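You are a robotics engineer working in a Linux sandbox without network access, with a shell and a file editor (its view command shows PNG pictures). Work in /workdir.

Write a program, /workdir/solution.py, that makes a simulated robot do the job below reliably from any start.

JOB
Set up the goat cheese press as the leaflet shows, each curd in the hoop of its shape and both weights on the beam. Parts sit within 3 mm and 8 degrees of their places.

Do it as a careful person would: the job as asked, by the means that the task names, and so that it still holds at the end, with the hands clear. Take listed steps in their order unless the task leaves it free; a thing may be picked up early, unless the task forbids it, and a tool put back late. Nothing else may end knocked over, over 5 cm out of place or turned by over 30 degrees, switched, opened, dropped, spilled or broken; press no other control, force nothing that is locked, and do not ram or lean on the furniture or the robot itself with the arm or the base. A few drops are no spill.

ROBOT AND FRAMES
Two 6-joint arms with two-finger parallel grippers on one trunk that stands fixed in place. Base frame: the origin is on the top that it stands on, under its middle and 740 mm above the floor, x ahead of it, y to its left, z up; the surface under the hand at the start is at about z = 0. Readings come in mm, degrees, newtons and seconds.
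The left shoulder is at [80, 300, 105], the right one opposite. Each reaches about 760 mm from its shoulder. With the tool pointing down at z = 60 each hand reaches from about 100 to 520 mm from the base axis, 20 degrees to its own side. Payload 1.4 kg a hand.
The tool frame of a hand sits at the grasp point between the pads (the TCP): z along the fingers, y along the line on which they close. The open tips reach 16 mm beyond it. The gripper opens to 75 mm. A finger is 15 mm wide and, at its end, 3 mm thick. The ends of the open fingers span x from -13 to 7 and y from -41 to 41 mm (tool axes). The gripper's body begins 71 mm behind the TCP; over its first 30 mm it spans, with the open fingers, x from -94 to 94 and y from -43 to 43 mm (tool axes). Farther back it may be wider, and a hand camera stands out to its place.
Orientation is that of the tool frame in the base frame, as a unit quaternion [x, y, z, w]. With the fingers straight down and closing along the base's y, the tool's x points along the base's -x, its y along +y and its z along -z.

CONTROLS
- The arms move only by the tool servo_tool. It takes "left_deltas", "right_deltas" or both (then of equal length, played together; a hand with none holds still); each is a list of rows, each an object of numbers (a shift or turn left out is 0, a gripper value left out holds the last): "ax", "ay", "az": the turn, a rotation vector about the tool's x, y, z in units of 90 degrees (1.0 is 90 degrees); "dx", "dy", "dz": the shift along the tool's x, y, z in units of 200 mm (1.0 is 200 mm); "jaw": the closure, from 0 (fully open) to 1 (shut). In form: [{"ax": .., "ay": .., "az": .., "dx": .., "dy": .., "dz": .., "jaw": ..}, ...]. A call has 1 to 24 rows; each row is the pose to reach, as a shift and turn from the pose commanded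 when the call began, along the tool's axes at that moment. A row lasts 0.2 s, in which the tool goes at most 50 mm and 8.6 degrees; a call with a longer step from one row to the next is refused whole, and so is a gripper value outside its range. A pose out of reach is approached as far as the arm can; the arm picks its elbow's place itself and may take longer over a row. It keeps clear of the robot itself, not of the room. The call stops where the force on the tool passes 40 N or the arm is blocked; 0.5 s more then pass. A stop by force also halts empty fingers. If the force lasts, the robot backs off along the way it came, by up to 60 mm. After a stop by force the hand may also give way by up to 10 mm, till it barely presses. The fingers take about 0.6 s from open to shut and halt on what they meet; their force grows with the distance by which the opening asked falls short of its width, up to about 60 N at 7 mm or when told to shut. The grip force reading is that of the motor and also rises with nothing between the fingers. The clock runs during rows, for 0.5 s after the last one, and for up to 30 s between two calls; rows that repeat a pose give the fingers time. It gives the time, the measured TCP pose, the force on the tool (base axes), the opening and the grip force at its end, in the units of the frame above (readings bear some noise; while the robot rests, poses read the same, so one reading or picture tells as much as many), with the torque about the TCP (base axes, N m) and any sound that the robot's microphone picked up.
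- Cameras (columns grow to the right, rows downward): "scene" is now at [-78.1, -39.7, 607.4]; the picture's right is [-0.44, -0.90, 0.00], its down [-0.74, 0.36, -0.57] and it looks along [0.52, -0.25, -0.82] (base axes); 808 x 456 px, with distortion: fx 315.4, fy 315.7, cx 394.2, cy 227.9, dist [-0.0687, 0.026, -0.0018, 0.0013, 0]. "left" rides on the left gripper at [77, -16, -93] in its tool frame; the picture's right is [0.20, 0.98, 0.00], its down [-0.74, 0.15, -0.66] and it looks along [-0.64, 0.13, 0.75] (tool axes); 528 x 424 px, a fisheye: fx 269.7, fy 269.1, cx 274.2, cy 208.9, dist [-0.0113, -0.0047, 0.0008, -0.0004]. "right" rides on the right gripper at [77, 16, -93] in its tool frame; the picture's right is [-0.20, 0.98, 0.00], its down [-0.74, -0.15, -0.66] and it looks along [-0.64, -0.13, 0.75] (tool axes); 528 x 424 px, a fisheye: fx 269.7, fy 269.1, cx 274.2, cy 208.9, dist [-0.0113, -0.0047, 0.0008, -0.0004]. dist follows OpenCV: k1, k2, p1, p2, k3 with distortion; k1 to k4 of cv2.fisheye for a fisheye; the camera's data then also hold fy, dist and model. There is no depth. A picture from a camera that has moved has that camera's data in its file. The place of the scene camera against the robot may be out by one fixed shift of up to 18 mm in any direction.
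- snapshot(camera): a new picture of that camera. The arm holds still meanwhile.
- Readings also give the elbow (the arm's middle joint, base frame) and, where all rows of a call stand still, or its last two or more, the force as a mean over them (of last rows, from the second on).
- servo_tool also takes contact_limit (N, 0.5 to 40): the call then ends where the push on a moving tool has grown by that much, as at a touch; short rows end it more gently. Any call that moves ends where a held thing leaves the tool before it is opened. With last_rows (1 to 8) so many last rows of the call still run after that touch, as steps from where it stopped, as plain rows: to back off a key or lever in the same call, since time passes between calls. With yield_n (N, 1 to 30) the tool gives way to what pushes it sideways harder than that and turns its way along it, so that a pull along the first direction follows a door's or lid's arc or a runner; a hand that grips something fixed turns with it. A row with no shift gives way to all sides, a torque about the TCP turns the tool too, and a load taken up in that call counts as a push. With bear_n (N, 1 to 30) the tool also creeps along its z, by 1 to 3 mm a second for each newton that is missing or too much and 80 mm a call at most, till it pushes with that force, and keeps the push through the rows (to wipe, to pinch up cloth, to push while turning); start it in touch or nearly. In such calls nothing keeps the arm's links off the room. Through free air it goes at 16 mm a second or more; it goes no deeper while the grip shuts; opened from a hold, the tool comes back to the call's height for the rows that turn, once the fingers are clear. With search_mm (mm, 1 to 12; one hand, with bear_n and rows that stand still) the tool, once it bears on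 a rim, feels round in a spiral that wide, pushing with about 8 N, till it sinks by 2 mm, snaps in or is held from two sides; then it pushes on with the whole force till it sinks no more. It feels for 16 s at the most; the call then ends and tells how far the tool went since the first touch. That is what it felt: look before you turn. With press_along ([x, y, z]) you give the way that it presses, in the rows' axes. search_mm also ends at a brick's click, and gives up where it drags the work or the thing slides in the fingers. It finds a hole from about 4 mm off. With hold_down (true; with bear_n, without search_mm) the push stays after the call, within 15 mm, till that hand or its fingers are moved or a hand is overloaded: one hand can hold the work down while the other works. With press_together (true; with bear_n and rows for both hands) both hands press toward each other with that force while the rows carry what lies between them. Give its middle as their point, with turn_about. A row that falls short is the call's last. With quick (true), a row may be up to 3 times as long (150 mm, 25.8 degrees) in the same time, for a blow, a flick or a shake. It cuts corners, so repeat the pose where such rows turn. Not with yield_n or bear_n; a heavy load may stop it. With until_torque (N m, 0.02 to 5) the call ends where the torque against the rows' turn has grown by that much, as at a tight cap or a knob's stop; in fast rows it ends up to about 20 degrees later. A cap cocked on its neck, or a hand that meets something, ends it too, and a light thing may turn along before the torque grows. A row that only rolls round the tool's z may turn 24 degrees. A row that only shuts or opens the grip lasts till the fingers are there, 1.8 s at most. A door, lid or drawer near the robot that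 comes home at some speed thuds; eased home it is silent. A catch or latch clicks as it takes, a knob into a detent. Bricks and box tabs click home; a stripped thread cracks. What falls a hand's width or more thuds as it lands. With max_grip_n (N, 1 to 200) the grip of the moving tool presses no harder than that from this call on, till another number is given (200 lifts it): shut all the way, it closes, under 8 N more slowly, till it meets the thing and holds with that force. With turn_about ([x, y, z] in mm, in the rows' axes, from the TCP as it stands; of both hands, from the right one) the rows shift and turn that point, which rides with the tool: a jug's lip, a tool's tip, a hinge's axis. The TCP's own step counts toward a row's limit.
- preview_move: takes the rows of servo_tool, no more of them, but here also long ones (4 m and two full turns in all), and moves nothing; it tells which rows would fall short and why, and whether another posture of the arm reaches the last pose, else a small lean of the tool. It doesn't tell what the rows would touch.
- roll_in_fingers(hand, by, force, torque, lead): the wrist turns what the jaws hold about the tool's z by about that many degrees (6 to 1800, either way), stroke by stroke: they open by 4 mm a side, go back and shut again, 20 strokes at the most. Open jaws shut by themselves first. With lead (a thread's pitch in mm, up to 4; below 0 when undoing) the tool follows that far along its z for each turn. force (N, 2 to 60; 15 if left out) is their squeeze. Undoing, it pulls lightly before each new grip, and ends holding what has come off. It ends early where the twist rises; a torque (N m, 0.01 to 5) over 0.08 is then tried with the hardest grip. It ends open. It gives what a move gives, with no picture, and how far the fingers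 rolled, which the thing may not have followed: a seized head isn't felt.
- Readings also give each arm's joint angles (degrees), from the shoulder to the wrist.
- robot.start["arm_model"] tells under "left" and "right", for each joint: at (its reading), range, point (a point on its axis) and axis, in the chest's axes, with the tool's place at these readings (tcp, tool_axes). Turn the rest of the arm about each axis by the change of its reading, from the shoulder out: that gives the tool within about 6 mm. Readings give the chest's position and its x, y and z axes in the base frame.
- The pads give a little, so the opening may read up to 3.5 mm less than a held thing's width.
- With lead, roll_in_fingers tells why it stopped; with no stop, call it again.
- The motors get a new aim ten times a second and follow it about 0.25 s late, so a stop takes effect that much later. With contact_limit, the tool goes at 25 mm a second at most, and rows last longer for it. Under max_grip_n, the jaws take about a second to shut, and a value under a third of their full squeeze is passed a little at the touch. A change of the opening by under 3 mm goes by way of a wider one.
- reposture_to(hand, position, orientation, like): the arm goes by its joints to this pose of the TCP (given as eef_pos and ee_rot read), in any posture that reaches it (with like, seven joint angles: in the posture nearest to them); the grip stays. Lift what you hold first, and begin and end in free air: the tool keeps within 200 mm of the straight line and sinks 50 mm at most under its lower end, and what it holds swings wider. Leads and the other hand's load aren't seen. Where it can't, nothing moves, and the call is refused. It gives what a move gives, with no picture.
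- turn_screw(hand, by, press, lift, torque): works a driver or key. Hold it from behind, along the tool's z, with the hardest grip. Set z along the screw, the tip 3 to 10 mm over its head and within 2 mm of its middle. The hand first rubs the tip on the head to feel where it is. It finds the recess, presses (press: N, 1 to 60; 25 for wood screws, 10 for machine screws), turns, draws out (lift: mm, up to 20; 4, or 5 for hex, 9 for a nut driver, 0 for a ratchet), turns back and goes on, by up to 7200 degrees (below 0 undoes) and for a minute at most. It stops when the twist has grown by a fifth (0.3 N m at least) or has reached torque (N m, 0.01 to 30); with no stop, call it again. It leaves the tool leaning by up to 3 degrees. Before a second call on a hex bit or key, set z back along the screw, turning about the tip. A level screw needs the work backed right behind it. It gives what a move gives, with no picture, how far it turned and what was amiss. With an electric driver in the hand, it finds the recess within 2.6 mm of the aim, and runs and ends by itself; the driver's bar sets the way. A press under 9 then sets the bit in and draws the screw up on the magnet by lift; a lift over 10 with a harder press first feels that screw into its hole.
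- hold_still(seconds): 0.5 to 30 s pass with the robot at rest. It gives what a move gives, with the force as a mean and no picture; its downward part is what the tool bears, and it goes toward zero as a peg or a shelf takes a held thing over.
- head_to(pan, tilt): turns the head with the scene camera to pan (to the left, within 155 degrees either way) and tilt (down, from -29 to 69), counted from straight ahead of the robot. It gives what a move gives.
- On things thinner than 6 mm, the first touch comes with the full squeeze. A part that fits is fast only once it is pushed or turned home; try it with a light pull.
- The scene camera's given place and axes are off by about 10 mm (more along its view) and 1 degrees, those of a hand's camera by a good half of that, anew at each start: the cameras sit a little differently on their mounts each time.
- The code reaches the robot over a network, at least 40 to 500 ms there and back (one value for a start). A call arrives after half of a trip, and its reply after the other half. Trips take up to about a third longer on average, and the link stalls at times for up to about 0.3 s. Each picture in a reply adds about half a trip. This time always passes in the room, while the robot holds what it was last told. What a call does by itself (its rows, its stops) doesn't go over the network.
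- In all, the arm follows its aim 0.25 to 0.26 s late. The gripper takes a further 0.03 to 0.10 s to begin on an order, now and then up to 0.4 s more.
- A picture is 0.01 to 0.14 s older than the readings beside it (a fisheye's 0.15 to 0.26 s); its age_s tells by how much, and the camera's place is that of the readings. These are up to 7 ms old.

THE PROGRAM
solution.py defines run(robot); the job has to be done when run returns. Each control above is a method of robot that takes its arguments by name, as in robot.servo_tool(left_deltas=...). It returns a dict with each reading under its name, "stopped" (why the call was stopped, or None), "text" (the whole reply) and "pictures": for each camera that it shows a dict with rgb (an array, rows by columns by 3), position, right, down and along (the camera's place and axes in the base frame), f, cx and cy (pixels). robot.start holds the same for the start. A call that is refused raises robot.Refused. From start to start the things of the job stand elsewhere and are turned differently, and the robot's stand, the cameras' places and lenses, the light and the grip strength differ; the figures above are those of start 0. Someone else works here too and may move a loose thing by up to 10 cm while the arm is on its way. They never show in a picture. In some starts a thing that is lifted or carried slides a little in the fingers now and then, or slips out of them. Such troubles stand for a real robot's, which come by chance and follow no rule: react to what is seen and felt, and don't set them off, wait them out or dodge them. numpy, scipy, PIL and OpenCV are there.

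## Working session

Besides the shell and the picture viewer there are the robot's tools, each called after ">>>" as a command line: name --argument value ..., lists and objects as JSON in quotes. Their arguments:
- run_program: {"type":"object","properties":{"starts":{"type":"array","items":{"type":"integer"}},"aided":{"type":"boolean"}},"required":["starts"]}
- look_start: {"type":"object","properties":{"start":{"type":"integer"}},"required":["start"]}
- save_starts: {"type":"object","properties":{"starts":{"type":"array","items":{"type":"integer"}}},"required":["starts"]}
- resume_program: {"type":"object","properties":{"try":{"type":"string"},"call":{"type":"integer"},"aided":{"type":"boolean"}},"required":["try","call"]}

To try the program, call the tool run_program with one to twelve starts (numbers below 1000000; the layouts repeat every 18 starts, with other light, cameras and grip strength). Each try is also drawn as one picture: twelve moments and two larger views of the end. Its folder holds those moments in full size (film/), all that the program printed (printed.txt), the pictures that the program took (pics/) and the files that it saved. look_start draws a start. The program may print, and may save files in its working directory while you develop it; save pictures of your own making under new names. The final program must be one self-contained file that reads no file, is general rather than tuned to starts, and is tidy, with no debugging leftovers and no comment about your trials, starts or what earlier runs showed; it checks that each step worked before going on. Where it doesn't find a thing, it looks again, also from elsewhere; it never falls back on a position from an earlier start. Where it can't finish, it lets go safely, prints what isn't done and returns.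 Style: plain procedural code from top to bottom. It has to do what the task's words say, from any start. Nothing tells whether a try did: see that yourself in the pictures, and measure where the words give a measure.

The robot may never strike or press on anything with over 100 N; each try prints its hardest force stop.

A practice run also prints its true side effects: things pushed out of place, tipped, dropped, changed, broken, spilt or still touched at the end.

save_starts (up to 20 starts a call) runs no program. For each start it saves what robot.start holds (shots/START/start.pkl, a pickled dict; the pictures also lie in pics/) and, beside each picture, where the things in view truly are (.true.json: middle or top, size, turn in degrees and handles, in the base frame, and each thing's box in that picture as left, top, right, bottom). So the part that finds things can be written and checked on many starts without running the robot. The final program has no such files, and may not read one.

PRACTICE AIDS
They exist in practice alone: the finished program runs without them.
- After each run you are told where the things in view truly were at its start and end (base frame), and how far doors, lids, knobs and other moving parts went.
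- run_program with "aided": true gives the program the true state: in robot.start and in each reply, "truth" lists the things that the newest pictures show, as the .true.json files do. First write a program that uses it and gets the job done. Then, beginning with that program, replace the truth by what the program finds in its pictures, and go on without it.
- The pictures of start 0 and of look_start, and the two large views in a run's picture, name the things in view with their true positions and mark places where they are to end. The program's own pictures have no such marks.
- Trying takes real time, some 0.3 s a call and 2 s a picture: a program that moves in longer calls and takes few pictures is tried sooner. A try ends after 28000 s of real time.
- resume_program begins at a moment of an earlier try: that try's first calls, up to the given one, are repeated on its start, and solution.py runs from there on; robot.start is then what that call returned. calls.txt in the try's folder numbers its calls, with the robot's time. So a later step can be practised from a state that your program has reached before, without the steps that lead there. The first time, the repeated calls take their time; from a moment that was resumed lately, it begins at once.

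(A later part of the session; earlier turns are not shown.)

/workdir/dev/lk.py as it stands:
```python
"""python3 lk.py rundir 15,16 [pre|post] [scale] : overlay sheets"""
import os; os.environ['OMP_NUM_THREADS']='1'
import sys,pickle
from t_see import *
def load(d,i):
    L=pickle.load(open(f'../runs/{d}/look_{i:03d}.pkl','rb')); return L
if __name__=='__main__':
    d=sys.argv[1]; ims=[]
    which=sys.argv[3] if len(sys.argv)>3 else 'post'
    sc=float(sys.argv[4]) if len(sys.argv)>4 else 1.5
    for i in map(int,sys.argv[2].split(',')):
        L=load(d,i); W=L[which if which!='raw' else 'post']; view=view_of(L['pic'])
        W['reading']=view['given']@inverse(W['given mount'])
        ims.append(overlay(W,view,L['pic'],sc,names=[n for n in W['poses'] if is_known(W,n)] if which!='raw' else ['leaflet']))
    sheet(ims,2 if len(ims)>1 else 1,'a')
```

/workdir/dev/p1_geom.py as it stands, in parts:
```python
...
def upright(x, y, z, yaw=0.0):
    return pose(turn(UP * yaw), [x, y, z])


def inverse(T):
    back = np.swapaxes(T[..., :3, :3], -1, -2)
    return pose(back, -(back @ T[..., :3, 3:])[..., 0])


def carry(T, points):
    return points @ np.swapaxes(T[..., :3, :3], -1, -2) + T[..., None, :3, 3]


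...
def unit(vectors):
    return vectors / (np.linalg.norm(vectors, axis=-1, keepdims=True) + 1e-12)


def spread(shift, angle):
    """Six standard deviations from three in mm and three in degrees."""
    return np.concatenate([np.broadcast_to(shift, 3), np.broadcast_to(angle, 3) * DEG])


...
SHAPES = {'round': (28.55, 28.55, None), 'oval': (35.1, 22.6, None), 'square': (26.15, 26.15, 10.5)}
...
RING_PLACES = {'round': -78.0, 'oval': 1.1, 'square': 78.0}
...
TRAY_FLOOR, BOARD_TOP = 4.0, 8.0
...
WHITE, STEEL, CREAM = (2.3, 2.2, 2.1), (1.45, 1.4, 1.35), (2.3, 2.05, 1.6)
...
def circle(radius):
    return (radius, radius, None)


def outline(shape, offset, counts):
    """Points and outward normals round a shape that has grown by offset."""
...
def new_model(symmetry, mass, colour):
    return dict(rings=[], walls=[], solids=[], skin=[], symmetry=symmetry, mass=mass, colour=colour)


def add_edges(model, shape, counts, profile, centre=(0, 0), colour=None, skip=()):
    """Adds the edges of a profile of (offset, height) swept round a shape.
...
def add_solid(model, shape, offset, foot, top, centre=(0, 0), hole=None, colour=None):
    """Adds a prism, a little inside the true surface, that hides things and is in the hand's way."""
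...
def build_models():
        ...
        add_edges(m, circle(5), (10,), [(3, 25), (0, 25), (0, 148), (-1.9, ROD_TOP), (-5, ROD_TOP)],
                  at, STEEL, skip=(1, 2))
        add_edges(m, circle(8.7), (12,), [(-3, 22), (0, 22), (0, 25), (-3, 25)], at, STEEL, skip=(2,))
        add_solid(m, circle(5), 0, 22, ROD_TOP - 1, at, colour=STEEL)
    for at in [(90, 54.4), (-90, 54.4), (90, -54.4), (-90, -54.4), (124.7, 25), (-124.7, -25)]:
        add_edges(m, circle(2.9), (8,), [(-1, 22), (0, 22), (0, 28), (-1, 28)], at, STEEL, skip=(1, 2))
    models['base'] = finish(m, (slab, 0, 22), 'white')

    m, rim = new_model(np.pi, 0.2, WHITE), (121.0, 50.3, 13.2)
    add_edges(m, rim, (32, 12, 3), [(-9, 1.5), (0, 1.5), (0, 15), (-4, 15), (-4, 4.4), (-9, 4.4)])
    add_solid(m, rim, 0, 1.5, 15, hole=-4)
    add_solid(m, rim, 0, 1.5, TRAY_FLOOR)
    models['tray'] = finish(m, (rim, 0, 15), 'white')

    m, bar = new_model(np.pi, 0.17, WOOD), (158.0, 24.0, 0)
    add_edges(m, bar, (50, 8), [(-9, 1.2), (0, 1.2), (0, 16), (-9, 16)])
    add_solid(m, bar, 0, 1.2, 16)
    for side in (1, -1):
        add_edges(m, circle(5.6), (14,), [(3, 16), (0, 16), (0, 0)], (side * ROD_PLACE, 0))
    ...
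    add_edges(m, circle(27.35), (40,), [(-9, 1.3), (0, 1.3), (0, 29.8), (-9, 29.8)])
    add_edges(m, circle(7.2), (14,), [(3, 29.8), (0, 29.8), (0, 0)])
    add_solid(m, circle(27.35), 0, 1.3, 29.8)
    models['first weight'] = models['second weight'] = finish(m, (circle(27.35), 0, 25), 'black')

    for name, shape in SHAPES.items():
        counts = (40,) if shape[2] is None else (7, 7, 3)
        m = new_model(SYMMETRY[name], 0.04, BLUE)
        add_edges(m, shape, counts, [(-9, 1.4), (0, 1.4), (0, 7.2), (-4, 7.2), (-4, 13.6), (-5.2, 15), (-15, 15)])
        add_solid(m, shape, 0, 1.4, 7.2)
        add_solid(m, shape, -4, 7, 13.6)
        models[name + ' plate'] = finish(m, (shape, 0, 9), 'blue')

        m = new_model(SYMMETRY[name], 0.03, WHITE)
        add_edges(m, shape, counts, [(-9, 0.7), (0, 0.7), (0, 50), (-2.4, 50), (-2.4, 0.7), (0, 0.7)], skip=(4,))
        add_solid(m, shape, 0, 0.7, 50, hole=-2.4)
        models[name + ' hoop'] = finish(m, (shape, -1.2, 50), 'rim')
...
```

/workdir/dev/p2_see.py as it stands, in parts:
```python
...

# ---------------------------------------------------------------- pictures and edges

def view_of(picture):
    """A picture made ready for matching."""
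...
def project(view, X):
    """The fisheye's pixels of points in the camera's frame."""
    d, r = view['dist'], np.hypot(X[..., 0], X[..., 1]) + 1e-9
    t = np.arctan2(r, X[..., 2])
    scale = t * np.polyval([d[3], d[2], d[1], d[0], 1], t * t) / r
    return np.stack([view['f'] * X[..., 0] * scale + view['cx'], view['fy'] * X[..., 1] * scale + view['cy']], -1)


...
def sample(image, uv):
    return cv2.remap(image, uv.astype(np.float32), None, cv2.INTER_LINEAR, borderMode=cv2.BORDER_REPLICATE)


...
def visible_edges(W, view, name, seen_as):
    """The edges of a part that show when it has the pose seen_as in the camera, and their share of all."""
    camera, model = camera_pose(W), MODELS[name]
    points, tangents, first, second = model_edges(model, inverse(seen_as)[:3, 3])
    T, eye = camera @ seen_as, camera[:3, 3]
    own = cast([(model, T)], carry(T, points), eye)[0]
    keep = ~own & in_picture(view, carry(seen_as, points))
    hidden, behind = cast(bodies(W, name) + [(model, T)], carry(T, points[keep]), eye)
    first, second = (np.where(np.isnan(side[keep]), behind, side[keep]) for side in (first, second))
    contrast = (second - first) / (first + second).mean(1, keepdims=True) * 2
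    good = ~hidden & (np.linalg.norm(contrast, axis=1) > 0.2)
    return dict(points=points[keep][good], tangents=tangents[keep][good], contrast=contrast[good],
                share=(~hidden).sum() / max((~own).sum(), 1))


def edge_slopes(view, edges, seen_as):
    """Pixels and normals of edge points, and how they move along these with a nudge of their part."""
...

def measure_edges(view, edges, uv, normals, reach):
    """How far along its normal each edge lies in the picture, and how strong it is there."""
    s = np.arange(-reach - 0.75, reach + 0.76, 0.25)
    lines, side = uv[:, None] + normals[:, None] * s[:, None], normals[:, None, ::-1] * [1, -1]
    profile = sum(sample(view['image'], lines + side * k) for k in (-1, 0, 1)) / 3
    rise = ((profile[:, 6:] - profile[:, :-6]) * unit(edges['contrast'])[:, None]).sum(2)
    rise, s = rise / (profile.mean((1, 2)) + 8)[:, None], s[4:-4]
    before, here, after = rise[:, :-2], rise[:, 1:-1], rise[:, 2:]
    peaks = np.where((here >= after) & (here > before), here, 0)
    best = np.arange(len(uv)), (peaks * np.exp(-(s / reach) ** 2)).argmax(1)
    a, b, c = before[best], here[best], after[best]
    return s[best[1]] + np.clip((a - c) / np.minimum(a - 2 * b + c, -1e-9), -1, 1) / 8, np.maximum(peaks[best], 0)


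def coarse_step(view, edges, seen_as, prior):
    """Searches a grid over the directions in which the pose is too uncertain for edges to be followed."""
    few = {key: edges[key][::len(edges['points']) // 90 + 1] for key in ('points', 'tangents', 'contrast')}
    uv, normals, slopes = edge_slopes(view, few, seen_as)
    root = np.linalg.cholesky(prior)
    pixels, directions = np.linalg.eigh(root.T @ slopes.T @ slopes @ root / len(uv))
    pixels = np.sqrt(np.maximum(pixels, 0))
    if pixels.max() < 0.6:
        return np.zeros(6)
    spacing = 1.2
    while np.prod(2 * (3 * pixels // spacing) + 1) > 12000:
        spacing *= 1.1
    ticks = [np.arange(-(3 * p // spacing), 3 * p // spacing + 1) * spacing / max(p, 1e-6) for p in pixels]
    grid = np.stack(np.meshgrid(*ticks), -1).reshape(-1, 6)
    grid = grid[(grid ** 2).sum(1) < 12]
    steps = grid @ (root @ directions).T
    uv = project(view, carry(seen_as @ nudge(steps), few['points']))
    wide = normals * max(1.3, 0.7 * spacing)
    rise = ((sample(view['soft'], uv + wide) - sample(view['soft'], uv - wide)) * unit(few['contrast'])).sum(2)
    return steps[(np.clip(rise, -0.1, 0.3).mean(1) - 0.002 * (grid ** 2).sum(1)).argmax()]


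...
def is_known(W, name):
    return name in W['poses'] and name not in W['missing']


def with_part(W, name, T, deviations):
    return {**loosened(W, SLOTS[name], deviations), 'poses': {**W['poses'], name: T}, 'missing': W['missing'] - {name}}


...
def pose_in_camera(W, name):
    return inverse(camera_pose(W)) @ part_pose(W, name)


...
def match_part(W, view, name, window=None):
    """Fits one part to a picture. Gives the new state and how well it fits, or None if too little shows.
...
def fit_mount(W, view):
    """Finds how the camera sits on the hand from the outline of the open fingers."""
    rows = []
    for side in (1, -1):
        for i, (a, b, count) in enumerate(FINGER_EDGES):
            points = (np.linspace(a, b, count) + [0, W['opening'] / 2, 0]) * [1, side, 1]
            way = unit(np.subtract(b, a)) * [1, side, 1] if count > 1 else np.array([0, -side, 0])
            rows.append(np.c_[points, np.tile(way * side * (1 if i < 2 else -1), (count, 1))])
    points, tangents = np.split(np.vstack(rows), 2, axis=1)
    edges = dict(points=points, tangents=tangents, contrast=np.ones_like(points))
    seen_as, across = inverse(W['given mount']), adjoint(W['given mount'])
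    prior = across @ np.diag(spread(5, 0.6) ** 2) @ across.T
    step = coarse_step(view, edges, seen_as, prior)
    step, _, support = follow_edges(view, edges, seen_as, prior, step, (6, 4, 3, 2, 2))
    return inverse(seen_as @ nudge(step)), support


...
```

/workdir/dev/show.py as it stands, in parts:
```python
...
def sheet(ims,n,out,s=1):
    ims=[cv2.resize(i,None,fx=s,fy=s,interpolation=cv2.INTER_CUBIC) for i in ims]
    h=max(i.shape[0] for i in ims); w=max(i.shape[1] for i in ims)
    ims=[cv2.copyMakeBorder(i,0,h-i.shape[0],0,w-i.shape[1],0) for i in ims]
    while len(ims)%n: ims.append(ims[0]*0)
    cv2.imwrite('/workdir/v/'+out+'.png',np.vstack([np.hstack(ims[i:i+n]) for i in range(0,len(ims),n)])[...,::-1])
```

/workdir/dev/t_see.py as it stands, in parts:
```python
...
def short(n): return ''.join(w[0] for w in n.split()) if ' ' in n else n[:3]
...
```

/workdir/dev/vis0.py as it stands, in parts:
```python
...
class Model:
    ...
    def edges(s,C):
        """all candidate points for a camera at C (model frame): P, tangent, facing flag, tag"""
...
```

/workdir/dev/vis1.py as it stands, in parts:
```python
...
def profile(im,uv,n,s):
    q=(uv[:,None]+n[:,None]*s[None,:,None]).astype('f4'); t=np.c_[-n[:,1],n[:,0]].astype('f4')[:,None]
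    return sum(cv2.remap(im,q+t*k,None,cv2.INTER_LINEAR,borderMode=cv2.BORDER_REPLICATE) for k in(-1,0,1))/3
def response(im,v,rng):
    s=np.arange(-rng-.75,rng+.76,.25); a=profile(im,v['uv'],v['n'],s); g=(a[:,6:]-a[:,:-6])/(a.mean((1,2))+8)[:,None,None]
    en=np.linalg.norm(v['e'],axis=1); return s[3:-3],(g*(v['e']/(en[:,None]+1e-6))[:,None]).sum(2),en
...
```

View /workdir/v/a.png

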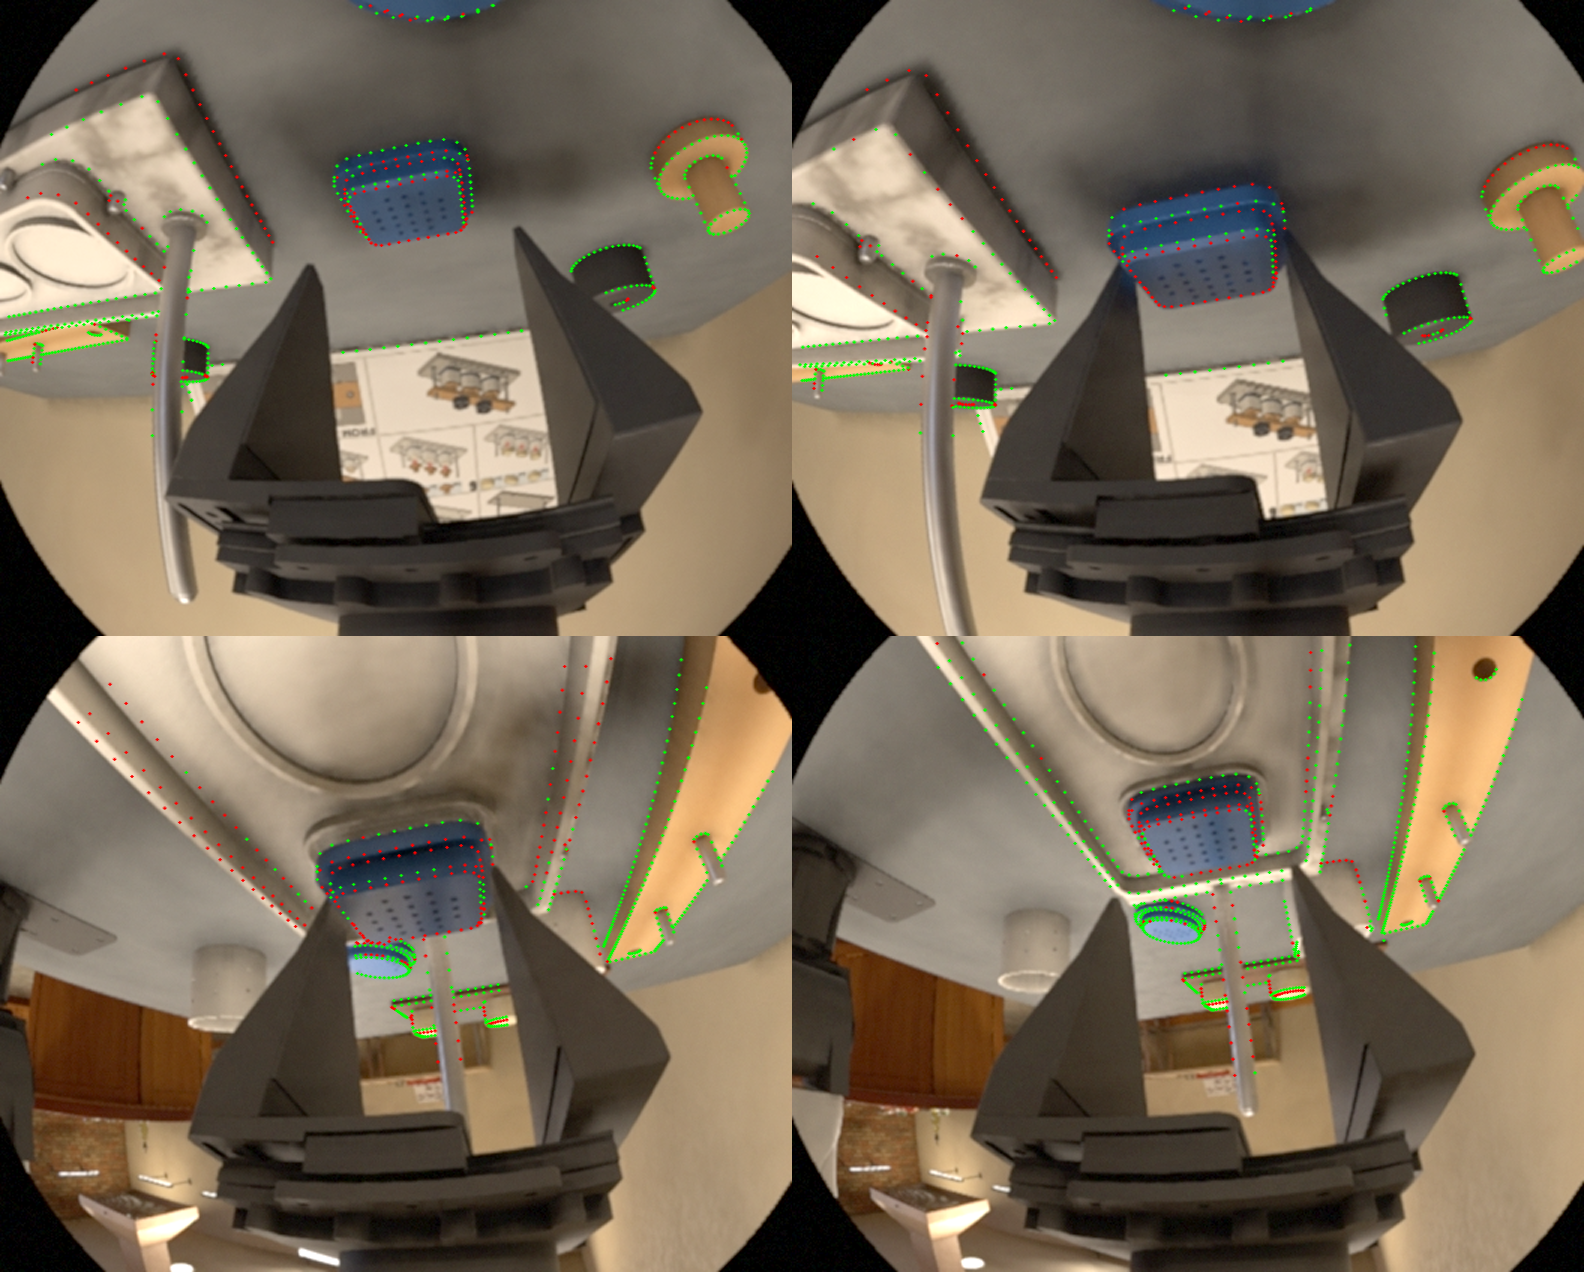

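```bash
cd /workdir/dev; cat > rect.py <<'E'
from lk import *
def rect(L,name,z,ext,res=4):
    W=L['post']; view=view_of(L['pic']); sa=pose_in_camera(W,name)
    g=np.stack(np.meshgrid(np.arange(-ext[0],ext[0],1/res),np.arange(-ext[1],ext[1],1/res)),-1)
    X=carry(sa,np.dstack([g,np.full(g.shape[:2],z)])); im=sample(view['image'],project(view,X)); 
    im=np.clip(im/np.percentile(im,99),0,1)**1.5*255
    return im.astype('uint8').copy(),inverse(sa)[:3,3]
if __name__=='__main__':
    ims=[]
    for d,i in (('006_start0',12),('006_start0',18),('006_start1',13),('006_start1',15)):
        im,eye=rect(load(d,i),'tray',7.5,(125,55),3); print(eye.round())
        for n,u in RING_PLACES.items():
            for off in (1.5,4.5):
                for p in outline(SHAPES[n],off,(40,) if n!='square' else (6,6,3))[0]: cv2.circle(im,(int((p[0]+u+125)*3*16),int((p[1]+55)*3*16)),14,(255,0,0),-1,cv2.LINE_AA,4)
        ims.append(im)
    sheet(ims,2,'a')
E
python3 rect.py
```

```text
[ 72. -60. 156.]
[ 70. -61. 164.]
[ 72. -62. 152.]
[ 71. -63. 114.]
```

View /workdir/v/a.png

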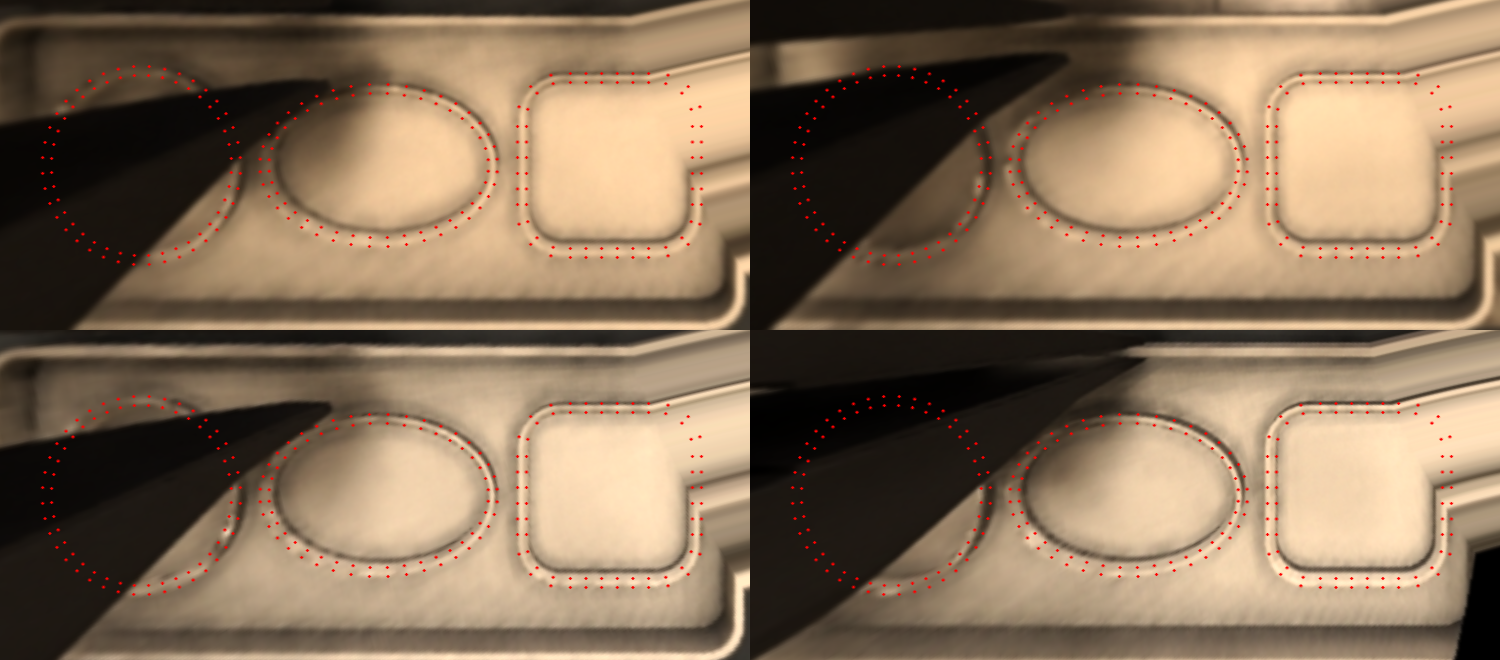

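```bash
cd /workdir/dev; mkdir -p old1; cp p[1-4]_*.py old1/; python3 - <<'E'
import re
def sub(f,a,b,n=1):
    s=open(f).read(); assert s.count(a)>=1,(f,a); open(f,'w').write(s.replace(a,b) if n==0 else s.replace(a,b,n))
sub('p1_geom.py',"""    m, rim = new_model(np.pi, 0.2, WHITE), (121.0, 50.3, 13.2)
    add_edges(m, rim, (32, 12, 3), [(-9, 1.5), (0, 1.5), (0, 15), (-4, 15), (-4, 4.4), (-9, 4.4)])
""","""    m, rim = new_model(2 * np.pi, 0.2, WHITE), (121.0, 50.3, 13.2)
    add_edges(m, rim, (32, 12, 3), [(-9, 1.5), (0, 1.5), (0, 15), (-4, 15), (-4, 4.4), (-9, 4.4)])
    for name, shape in SHAPES.items():
        add_edges(m, shape, (32,) if shape[2] is None else (6, 6, 2), [(4.2, 4), (4.2, 7.3), (1.2, 7.3), (1.2, 4)],
                  (RING_PLACES[name], 0))
""")
sub('p2_see.py',"(second - first) / (first + second).mean(1, keepdims=True) * 2","(second - first) / (first + second) * 2")
sub('p2_see.py','''def measure_edges(view''','''def response(rise, edges):
    """How well changes of colour answer to those expected. Shadow and gloss may reverse the brightness."""
    expected = unit(edges['contrast'])
    reversal = np.maximum(-rise.mean(-1) * expected.sum(-1), 0)
    return (rise * expected).sum(-1) + (1 + edges['lenience']) * reversal


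def measure_edges(view''')
sub('p2_see.py','''    rise = ((profile[:, 6:] - profile[:, :-6]) * unit(edges['contrast'])[:, None]).sum(2)
    rise, s = rise / (profile.mean((1, 2)) + 8)[:, None], s[4:-4]
''','''    rise = (profile[:, 6:] - profile[:, :-6]) / (profile.mean(1, keepdims=True) + 8)
    rise, s = response(rise.swapaxes(0, 1), edges).T, s[4:-4]
''')
sub('p2_see.py',"""    few = {key: edges[key][::len(edges['points']) // 90 + 1] for key in ('points', 'tangents', 'contrast')}
""","""    few = {key: edges[key][::len(edges['points']) // 90 + 1] for key in ('points', 'tangents', 'contrast')}
    few['lenience'] = 0
""")
sub('p2_see.py',"""rise = ((sample(view['soft'], uv + wide) - sample(view['soft'], uv - wide)) * unit(few['contrast'])).sum(2)""","""rise = response(sample(view['soft'], uv + wide) - sample(view['soft'], uv - wide), few)""")
sub('p2_see.py',"""                share=(~hidden).sum() / max((~own).sum(), 1))""","""                lenience=LEN[0], share=(~hidden).sum() / max((~own).sum(), 1))""")
sub('p2_see.py',"contrast=np.ones_like(points))","contrast=np.ones_like(points), lenience=-1)")
sub('p2_see.py',"# ---------------------------------------------------------------- pictures and edges\n","# ---------------------------------------------------------------- pictures and edges\nLEN=[0.5]\n")
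E
cat > t_len.py <<'E'
from lk import *
import glob,collections
R=collections.defaultdict(list)
rng=np.random.default_rng(0)
files=sorted(f for d in sys.argv[1:] for f in glob.glob(f'../runs/{d}/look_*.pkl'))
for fn in files:
    L=pickle.load(open(fn,'rb')); W=L['post']; view=view_of(L['pic'])
    if '006_start1' in fn and int(fn[-7:-4])>15: continue
    for n in W['poses']:
        if not is_known(W,n) or n=='leaflet': continue
        sa=pose_in_camera(W,n); d=np.linalg.norm(sa[:3,3]); row=[]
        a=rng.uniform(0,6.3); Wf=with_part(W,n,W['poses'][n]@upright(12*np.cos(a),12*np.sin(a),0,.3),spread([1,1,.3],[.3,.3,2]))
        for l in (-1,0,.5,.8):
            LEN[0]=l; m=match_part(W,view,n); m2=match_part(Wf,view,n)
            if m is None or m2 is None or m['share']<.4: break
            row+=[m['support'],m2['support']]
        else: R[(n.split()[-1],d<190)].append(row)
for k in sorted(R):
    A=np.array(R[k])*100; print(k,len(A),' | '.join(f"{np.percentile(A[:,i],5):.0f} {np.median(A[:,i]):.0f} / {np.median(A[:,i+1]):.0f} {np.percentile(A[:,i+1],95):.0f}" for i in range(0,8,2)))
E
time python3 t_len.py 006_start0 006_start1
```

```text
('base', np.False_) 13 80 86 / 13 20 | 80 86 / 14 20 | 85 90 / 14 28 | 87 91 / 18 31
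('beam', np.False_) 23 96 99 / 20 39 | 97 99 / 20 33 | 97 99 / 25 35 | 97 99 / 24 38
('board', np.False_) 13 86 97 / 27 78 | 87 97 / 30 78 | 91 98 / 35 67 | 93 99 / 39 69
('curd', np.False_) 39 81 89 / 89 92 | 81 89 / 89 92 | 83 89 / 89 92 | 83 89 / 89 93
('follower', np.False_) 40 87 94 / 92 97 | 86 98 / 95 99 | 88 98 / 96 100 | 88 98 / 95 100
('follower', np.True_) 2 83 83 / 59 66 | 83 83 / 47 64 | 83 84 / 52 65 | 96 96 / 57 59
('hoop', np.False_) 31 65 91 / 70 97 | 65 91 / 70 98 | 69 89 / 71 96 | 69 87 / 70 94
('hoop', np.True_) 2 76 82 / 8 9 | 76 82 / 8 9 | 90 93 / 14 18 | 90 93 / 17 21
('plate', np.False_) 34 42 83 / 73 91 | 41 85 / 74 91 | 63 88 / 58 92 | 60 88 / 63 91
('plate', np.True_) 29 24 61 / 13 32 | 35 64 / 15 31 | 41 73 / 20 37 | 45 77 / 24 39
('tray', np.False_) 13 78 91 / 23 47 | 78 91 / 24 47 | 78 94 / 34 55 | 78 90 / 35 56
('tray', np.True_) 18 63 78 / 11 14 | 63 78 / 11 14 | 66 81 / 17 22 | 66 81 / 18 24
('weight', np.False_) 49 81 92 / 93 96 | 81 92 / 93 96 | 82 96 / 96 99 | 87 96 / 96 99
real	1m42.821s
user	1m32.455s
sys	0m0.535s
```

```bash
cd /workdir/dev; cat > zoom.py <<'E'
from lk import *
def zoom(d,i,n,which='post',S=390,fit=True):
    L=load(d,i); W=L[which]; view=view_of(L['pic']); W['reading']=view['given']@inverse(W['given mount'])
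    m=match_part(W,view,n); sa=m['seen_as'] if m and fit else pose_in_camera(W,n)
    e=visible_edges(W,view,n,sa); uv,nr,_=edge_slopes(view,e,sa); o,st=measure_edges(view,e,uv,nr,2); ex=np.minimum(np.linalg.norm(e['contrast'],axis=1),1)
    c=(uv.min(0)+uv.max(0))/2; h=(uv.max(0)-uv.min(0)).max()/2+8; k=S/2/h
    M=np.array([[k,0,S/2-k*c[0]],[0,k,S/2-k*c[1]]]); im=cv2.warpAffine(L['pic']['rgb'],M,(S,S),flags=cv2.INTER_CUBIC)
    im=(np.clip(im/np.percentile(im,99.5),0,1)**.8*255).astype('uint8'); im2=im.copy()
    for u,n_,oo,s,x in zip(uv,nr,o,st,ex):
        p=M@np.r_[u,1]; col=(0,255,0) if abs(oo)<1.1 and s>.03+.08*x else (255,255,0) if s>.03+.08*x else (255,0,0)
        cv2.circle(im2,tuple(np.round(p*16).astype(int)),22,col,-1,cv2.LINE_AA,4)
    cv2.putText(im,f"{i} {short(n)} {m['support']*100:.0f}" if m else 'none',(4,16),0,.55,(255,255,0),1)
    return [im,im2]
if __name__=='__main__':
    FULL={short(n):n for n in NAMES}; ims=[]
    for a in sys.argv[2:]:
        i,n=a.split(':'); ims+=zoom(sys.argv[1],int(i),FULL[n])
    sheet(ims,4,'a')
E
grep -E "^ L" ../runs/006_start0/dbg.txt | sed -n '19,39p' | cut -c1-90; python3 zoom.py 006_start0 21:sp 23:sp 25:sp 9:sp 28:rp 35:op
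```

```text
 L19 sp!58/3 rf89/2 tra80/2 bea90/1 bas73/1 fw95/2 sw78/3 rp76/2   play [0.1 0.5 -0.2] too
 L20 sp!58/4 tra76/2 bas!61/2 rf85/2 fw95/2 bea98/1 sw81/2 rp86/3   play [0.4 0.7 -0.1] to
 L21 sp!31/3 rf88/4 tra77/0 bas!51/8 fw91/2 bea88/0 sw79/2 rp77/2   play [-0.1 -0.3 0.6] t
 L22 bea98/2 sp!40/1 tra!67/8 rh!41/3 op76/1 boa96/5 bas!58/1 rc80/0 sc84/1 sh!43/3  MISSI
 L23 bea98/2 sp!40/4 tra!53/9 op78/0 boa92/2 bas!59/2 rc81/0 sc84/1  MISSING {'round hoop'
 L24 bea99/1 tra!64/6 sp!57/3 op78/1 bas!59/3 boa95/2 rc81/1 sc84/1  MISSING {'round hoop'
 L25 bea98/2 sp!58/1 op90/1 tra80/14 bas81/1 rc81/1 boa97/1 sh70/1 sc85/1  MISSING {'round
 L26 rp!59/2 rf93/2 bas84/0 fw85/2 tra83/3 oh100/0  MISSING {'round hoop'} play [-0.3 0.1 
 L27 rp!58/2 rf90/3 bas85/2 tra80/3 fw81/2  MISSING {'round hoop'} play [0.2 0.5 0.4] tool
 L28 rp!26/5 rf92/2 bas87/0 tra89/3 fw87/1 oh92/1  MISSING {'round hoop'} play [0.0 -0.1 0
 L29 rp!18/4 oh!59/5 sf96/2 tra79/1 sw93/3 lea100/0 rf97/2 bas77/0 bea100/0 fw82/1  MISSIN
 L30 rp!18/0 oh!51/4 tra78/3 sf96/2 sw93/3 bas!65/1 lea100/0 rf94/2 fw85/1 bea100/0  MISSI
 L31 rp!32/7 tra77/2 oh!45/4 sw90/3 sf93/2 bas70/1 lea100/1 fw85/1 bea94/0 rf100/3  MISSIN
 L32 tra87/12 rp!40/3 sf100/4 sw94/3 bas83/8 lea100/0 bea96/1 rf100/3 fw87/2  MISSING {'ov
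 L33 op78/1 sh91/1 bea99/1 bas89/1  MISSING {'oval hoop', 'round hoop'} play [-0.1 0.1 0.2
 L34 op84/2 sh75/1 bas92/1  MISSING {'oval hoop', 'round hoop'} play [-0.1 -0.6 0.5] tool 
 L35 op73/0 sh88/2 bas97/0  MISSING {'oval hoop', 'round hoop'} play [0.0 0.0 0.6] tool [2
 L36 op!60/0 rp!40/10 bea100/1 tra94/17 sw89/3 sp!56/11 bas73/5  MISSING {'oval hoop', 'ro
 L37 op!63/0 rp!37/11 sw90/2 bea100/0 sp!59/10 tra83/8 bas100/16  MISSING {'oval hoop', 'r
 L38 op!66/0 rp!38/10 tra72/1 sw90/3 bea100/4 sp!51/4 bas100/8  MISSING {'oval hoop', 'rou
 L39 op!67/3 rp!43/7 tra86/10 bea99/14 sw87/2 sp91/4 bas94/14  MISSING {'oval hoop', 'roun
```

View /workdir/v/a.png

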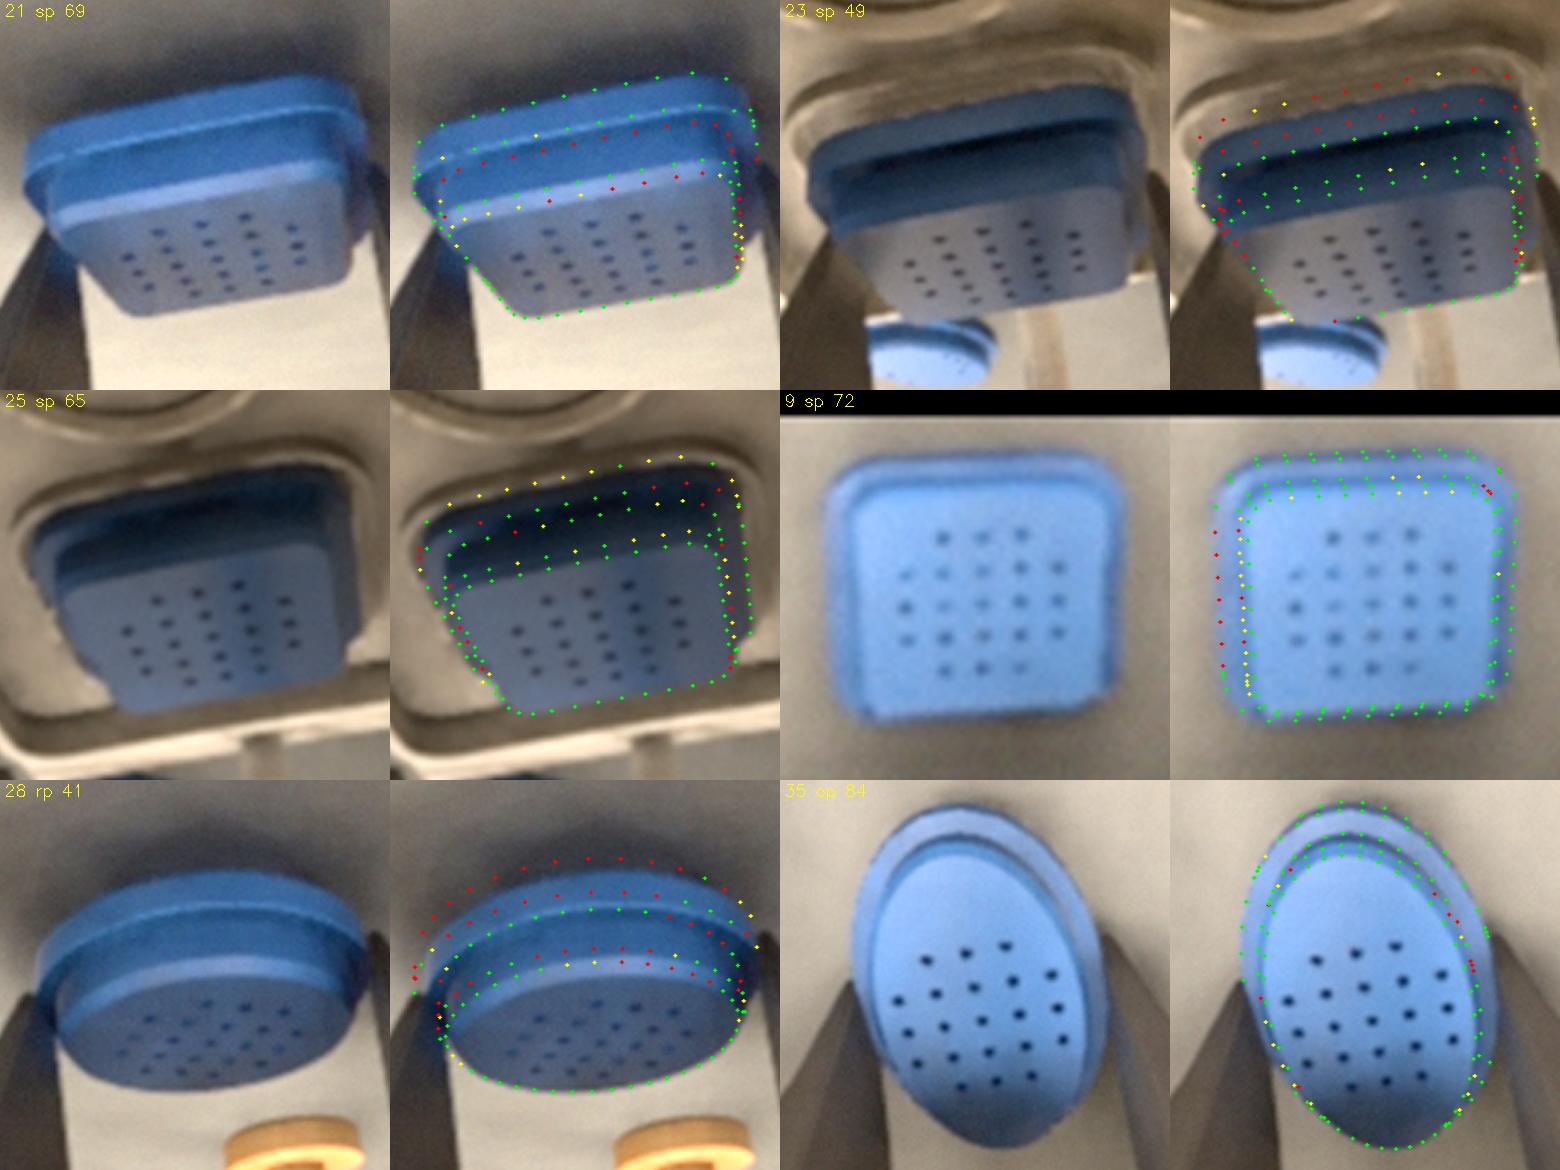

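```bash
cd /workdir/dev; cat > ed.py <<'E'
def sub(f,a,b,n=1):
    s=open(f).read(); assert s.count(a)>=1,(f,a); assert n==0 or s.count(a)==n,(f,a,s.count(a)); open(f,'w').write(s.replace(a,b))
def between(f,a,b,new):
    s=open(f).read(); i=s.index(a); j=s.index(b,i+1) if b else len(s); open(f,'w').write(s[:i]+new+s[j:])
E
python3 - <<'E'
from ed import *
sub('p1_geom.py',"""                  (RING_PLACES[name], 0))
""","""                  (RING_PLACES[name], 0))
        add_solid(m, shape, 4.2, TRAY_FLOOR, 7.3, (RING_PLACES[name], 0), hole=1.2)
""")
sub('p1_geom.py',"(-4, 13.6), (-5.2, 15), (-15, 15)])","(-4, 13.2), (-5.8, 15), (-15, 15)])")
sub('p2_see.py',"""    good = ~hidden & (np.linalg.norm(contrast, axis=1) > 0.2)
""","""    telling = contrast - contrast.mean(1, keepdims=True) * (model['shade'] == 'blue')
    good = ~hidden & (np.linalg.norm(telling, axis=1) > 0.2)
""")
E
python3 zoom.py 006_start0 21:sp 23:sp 25:sp 9:sp 28:rp 30:rp
```

```text
(no output)
```

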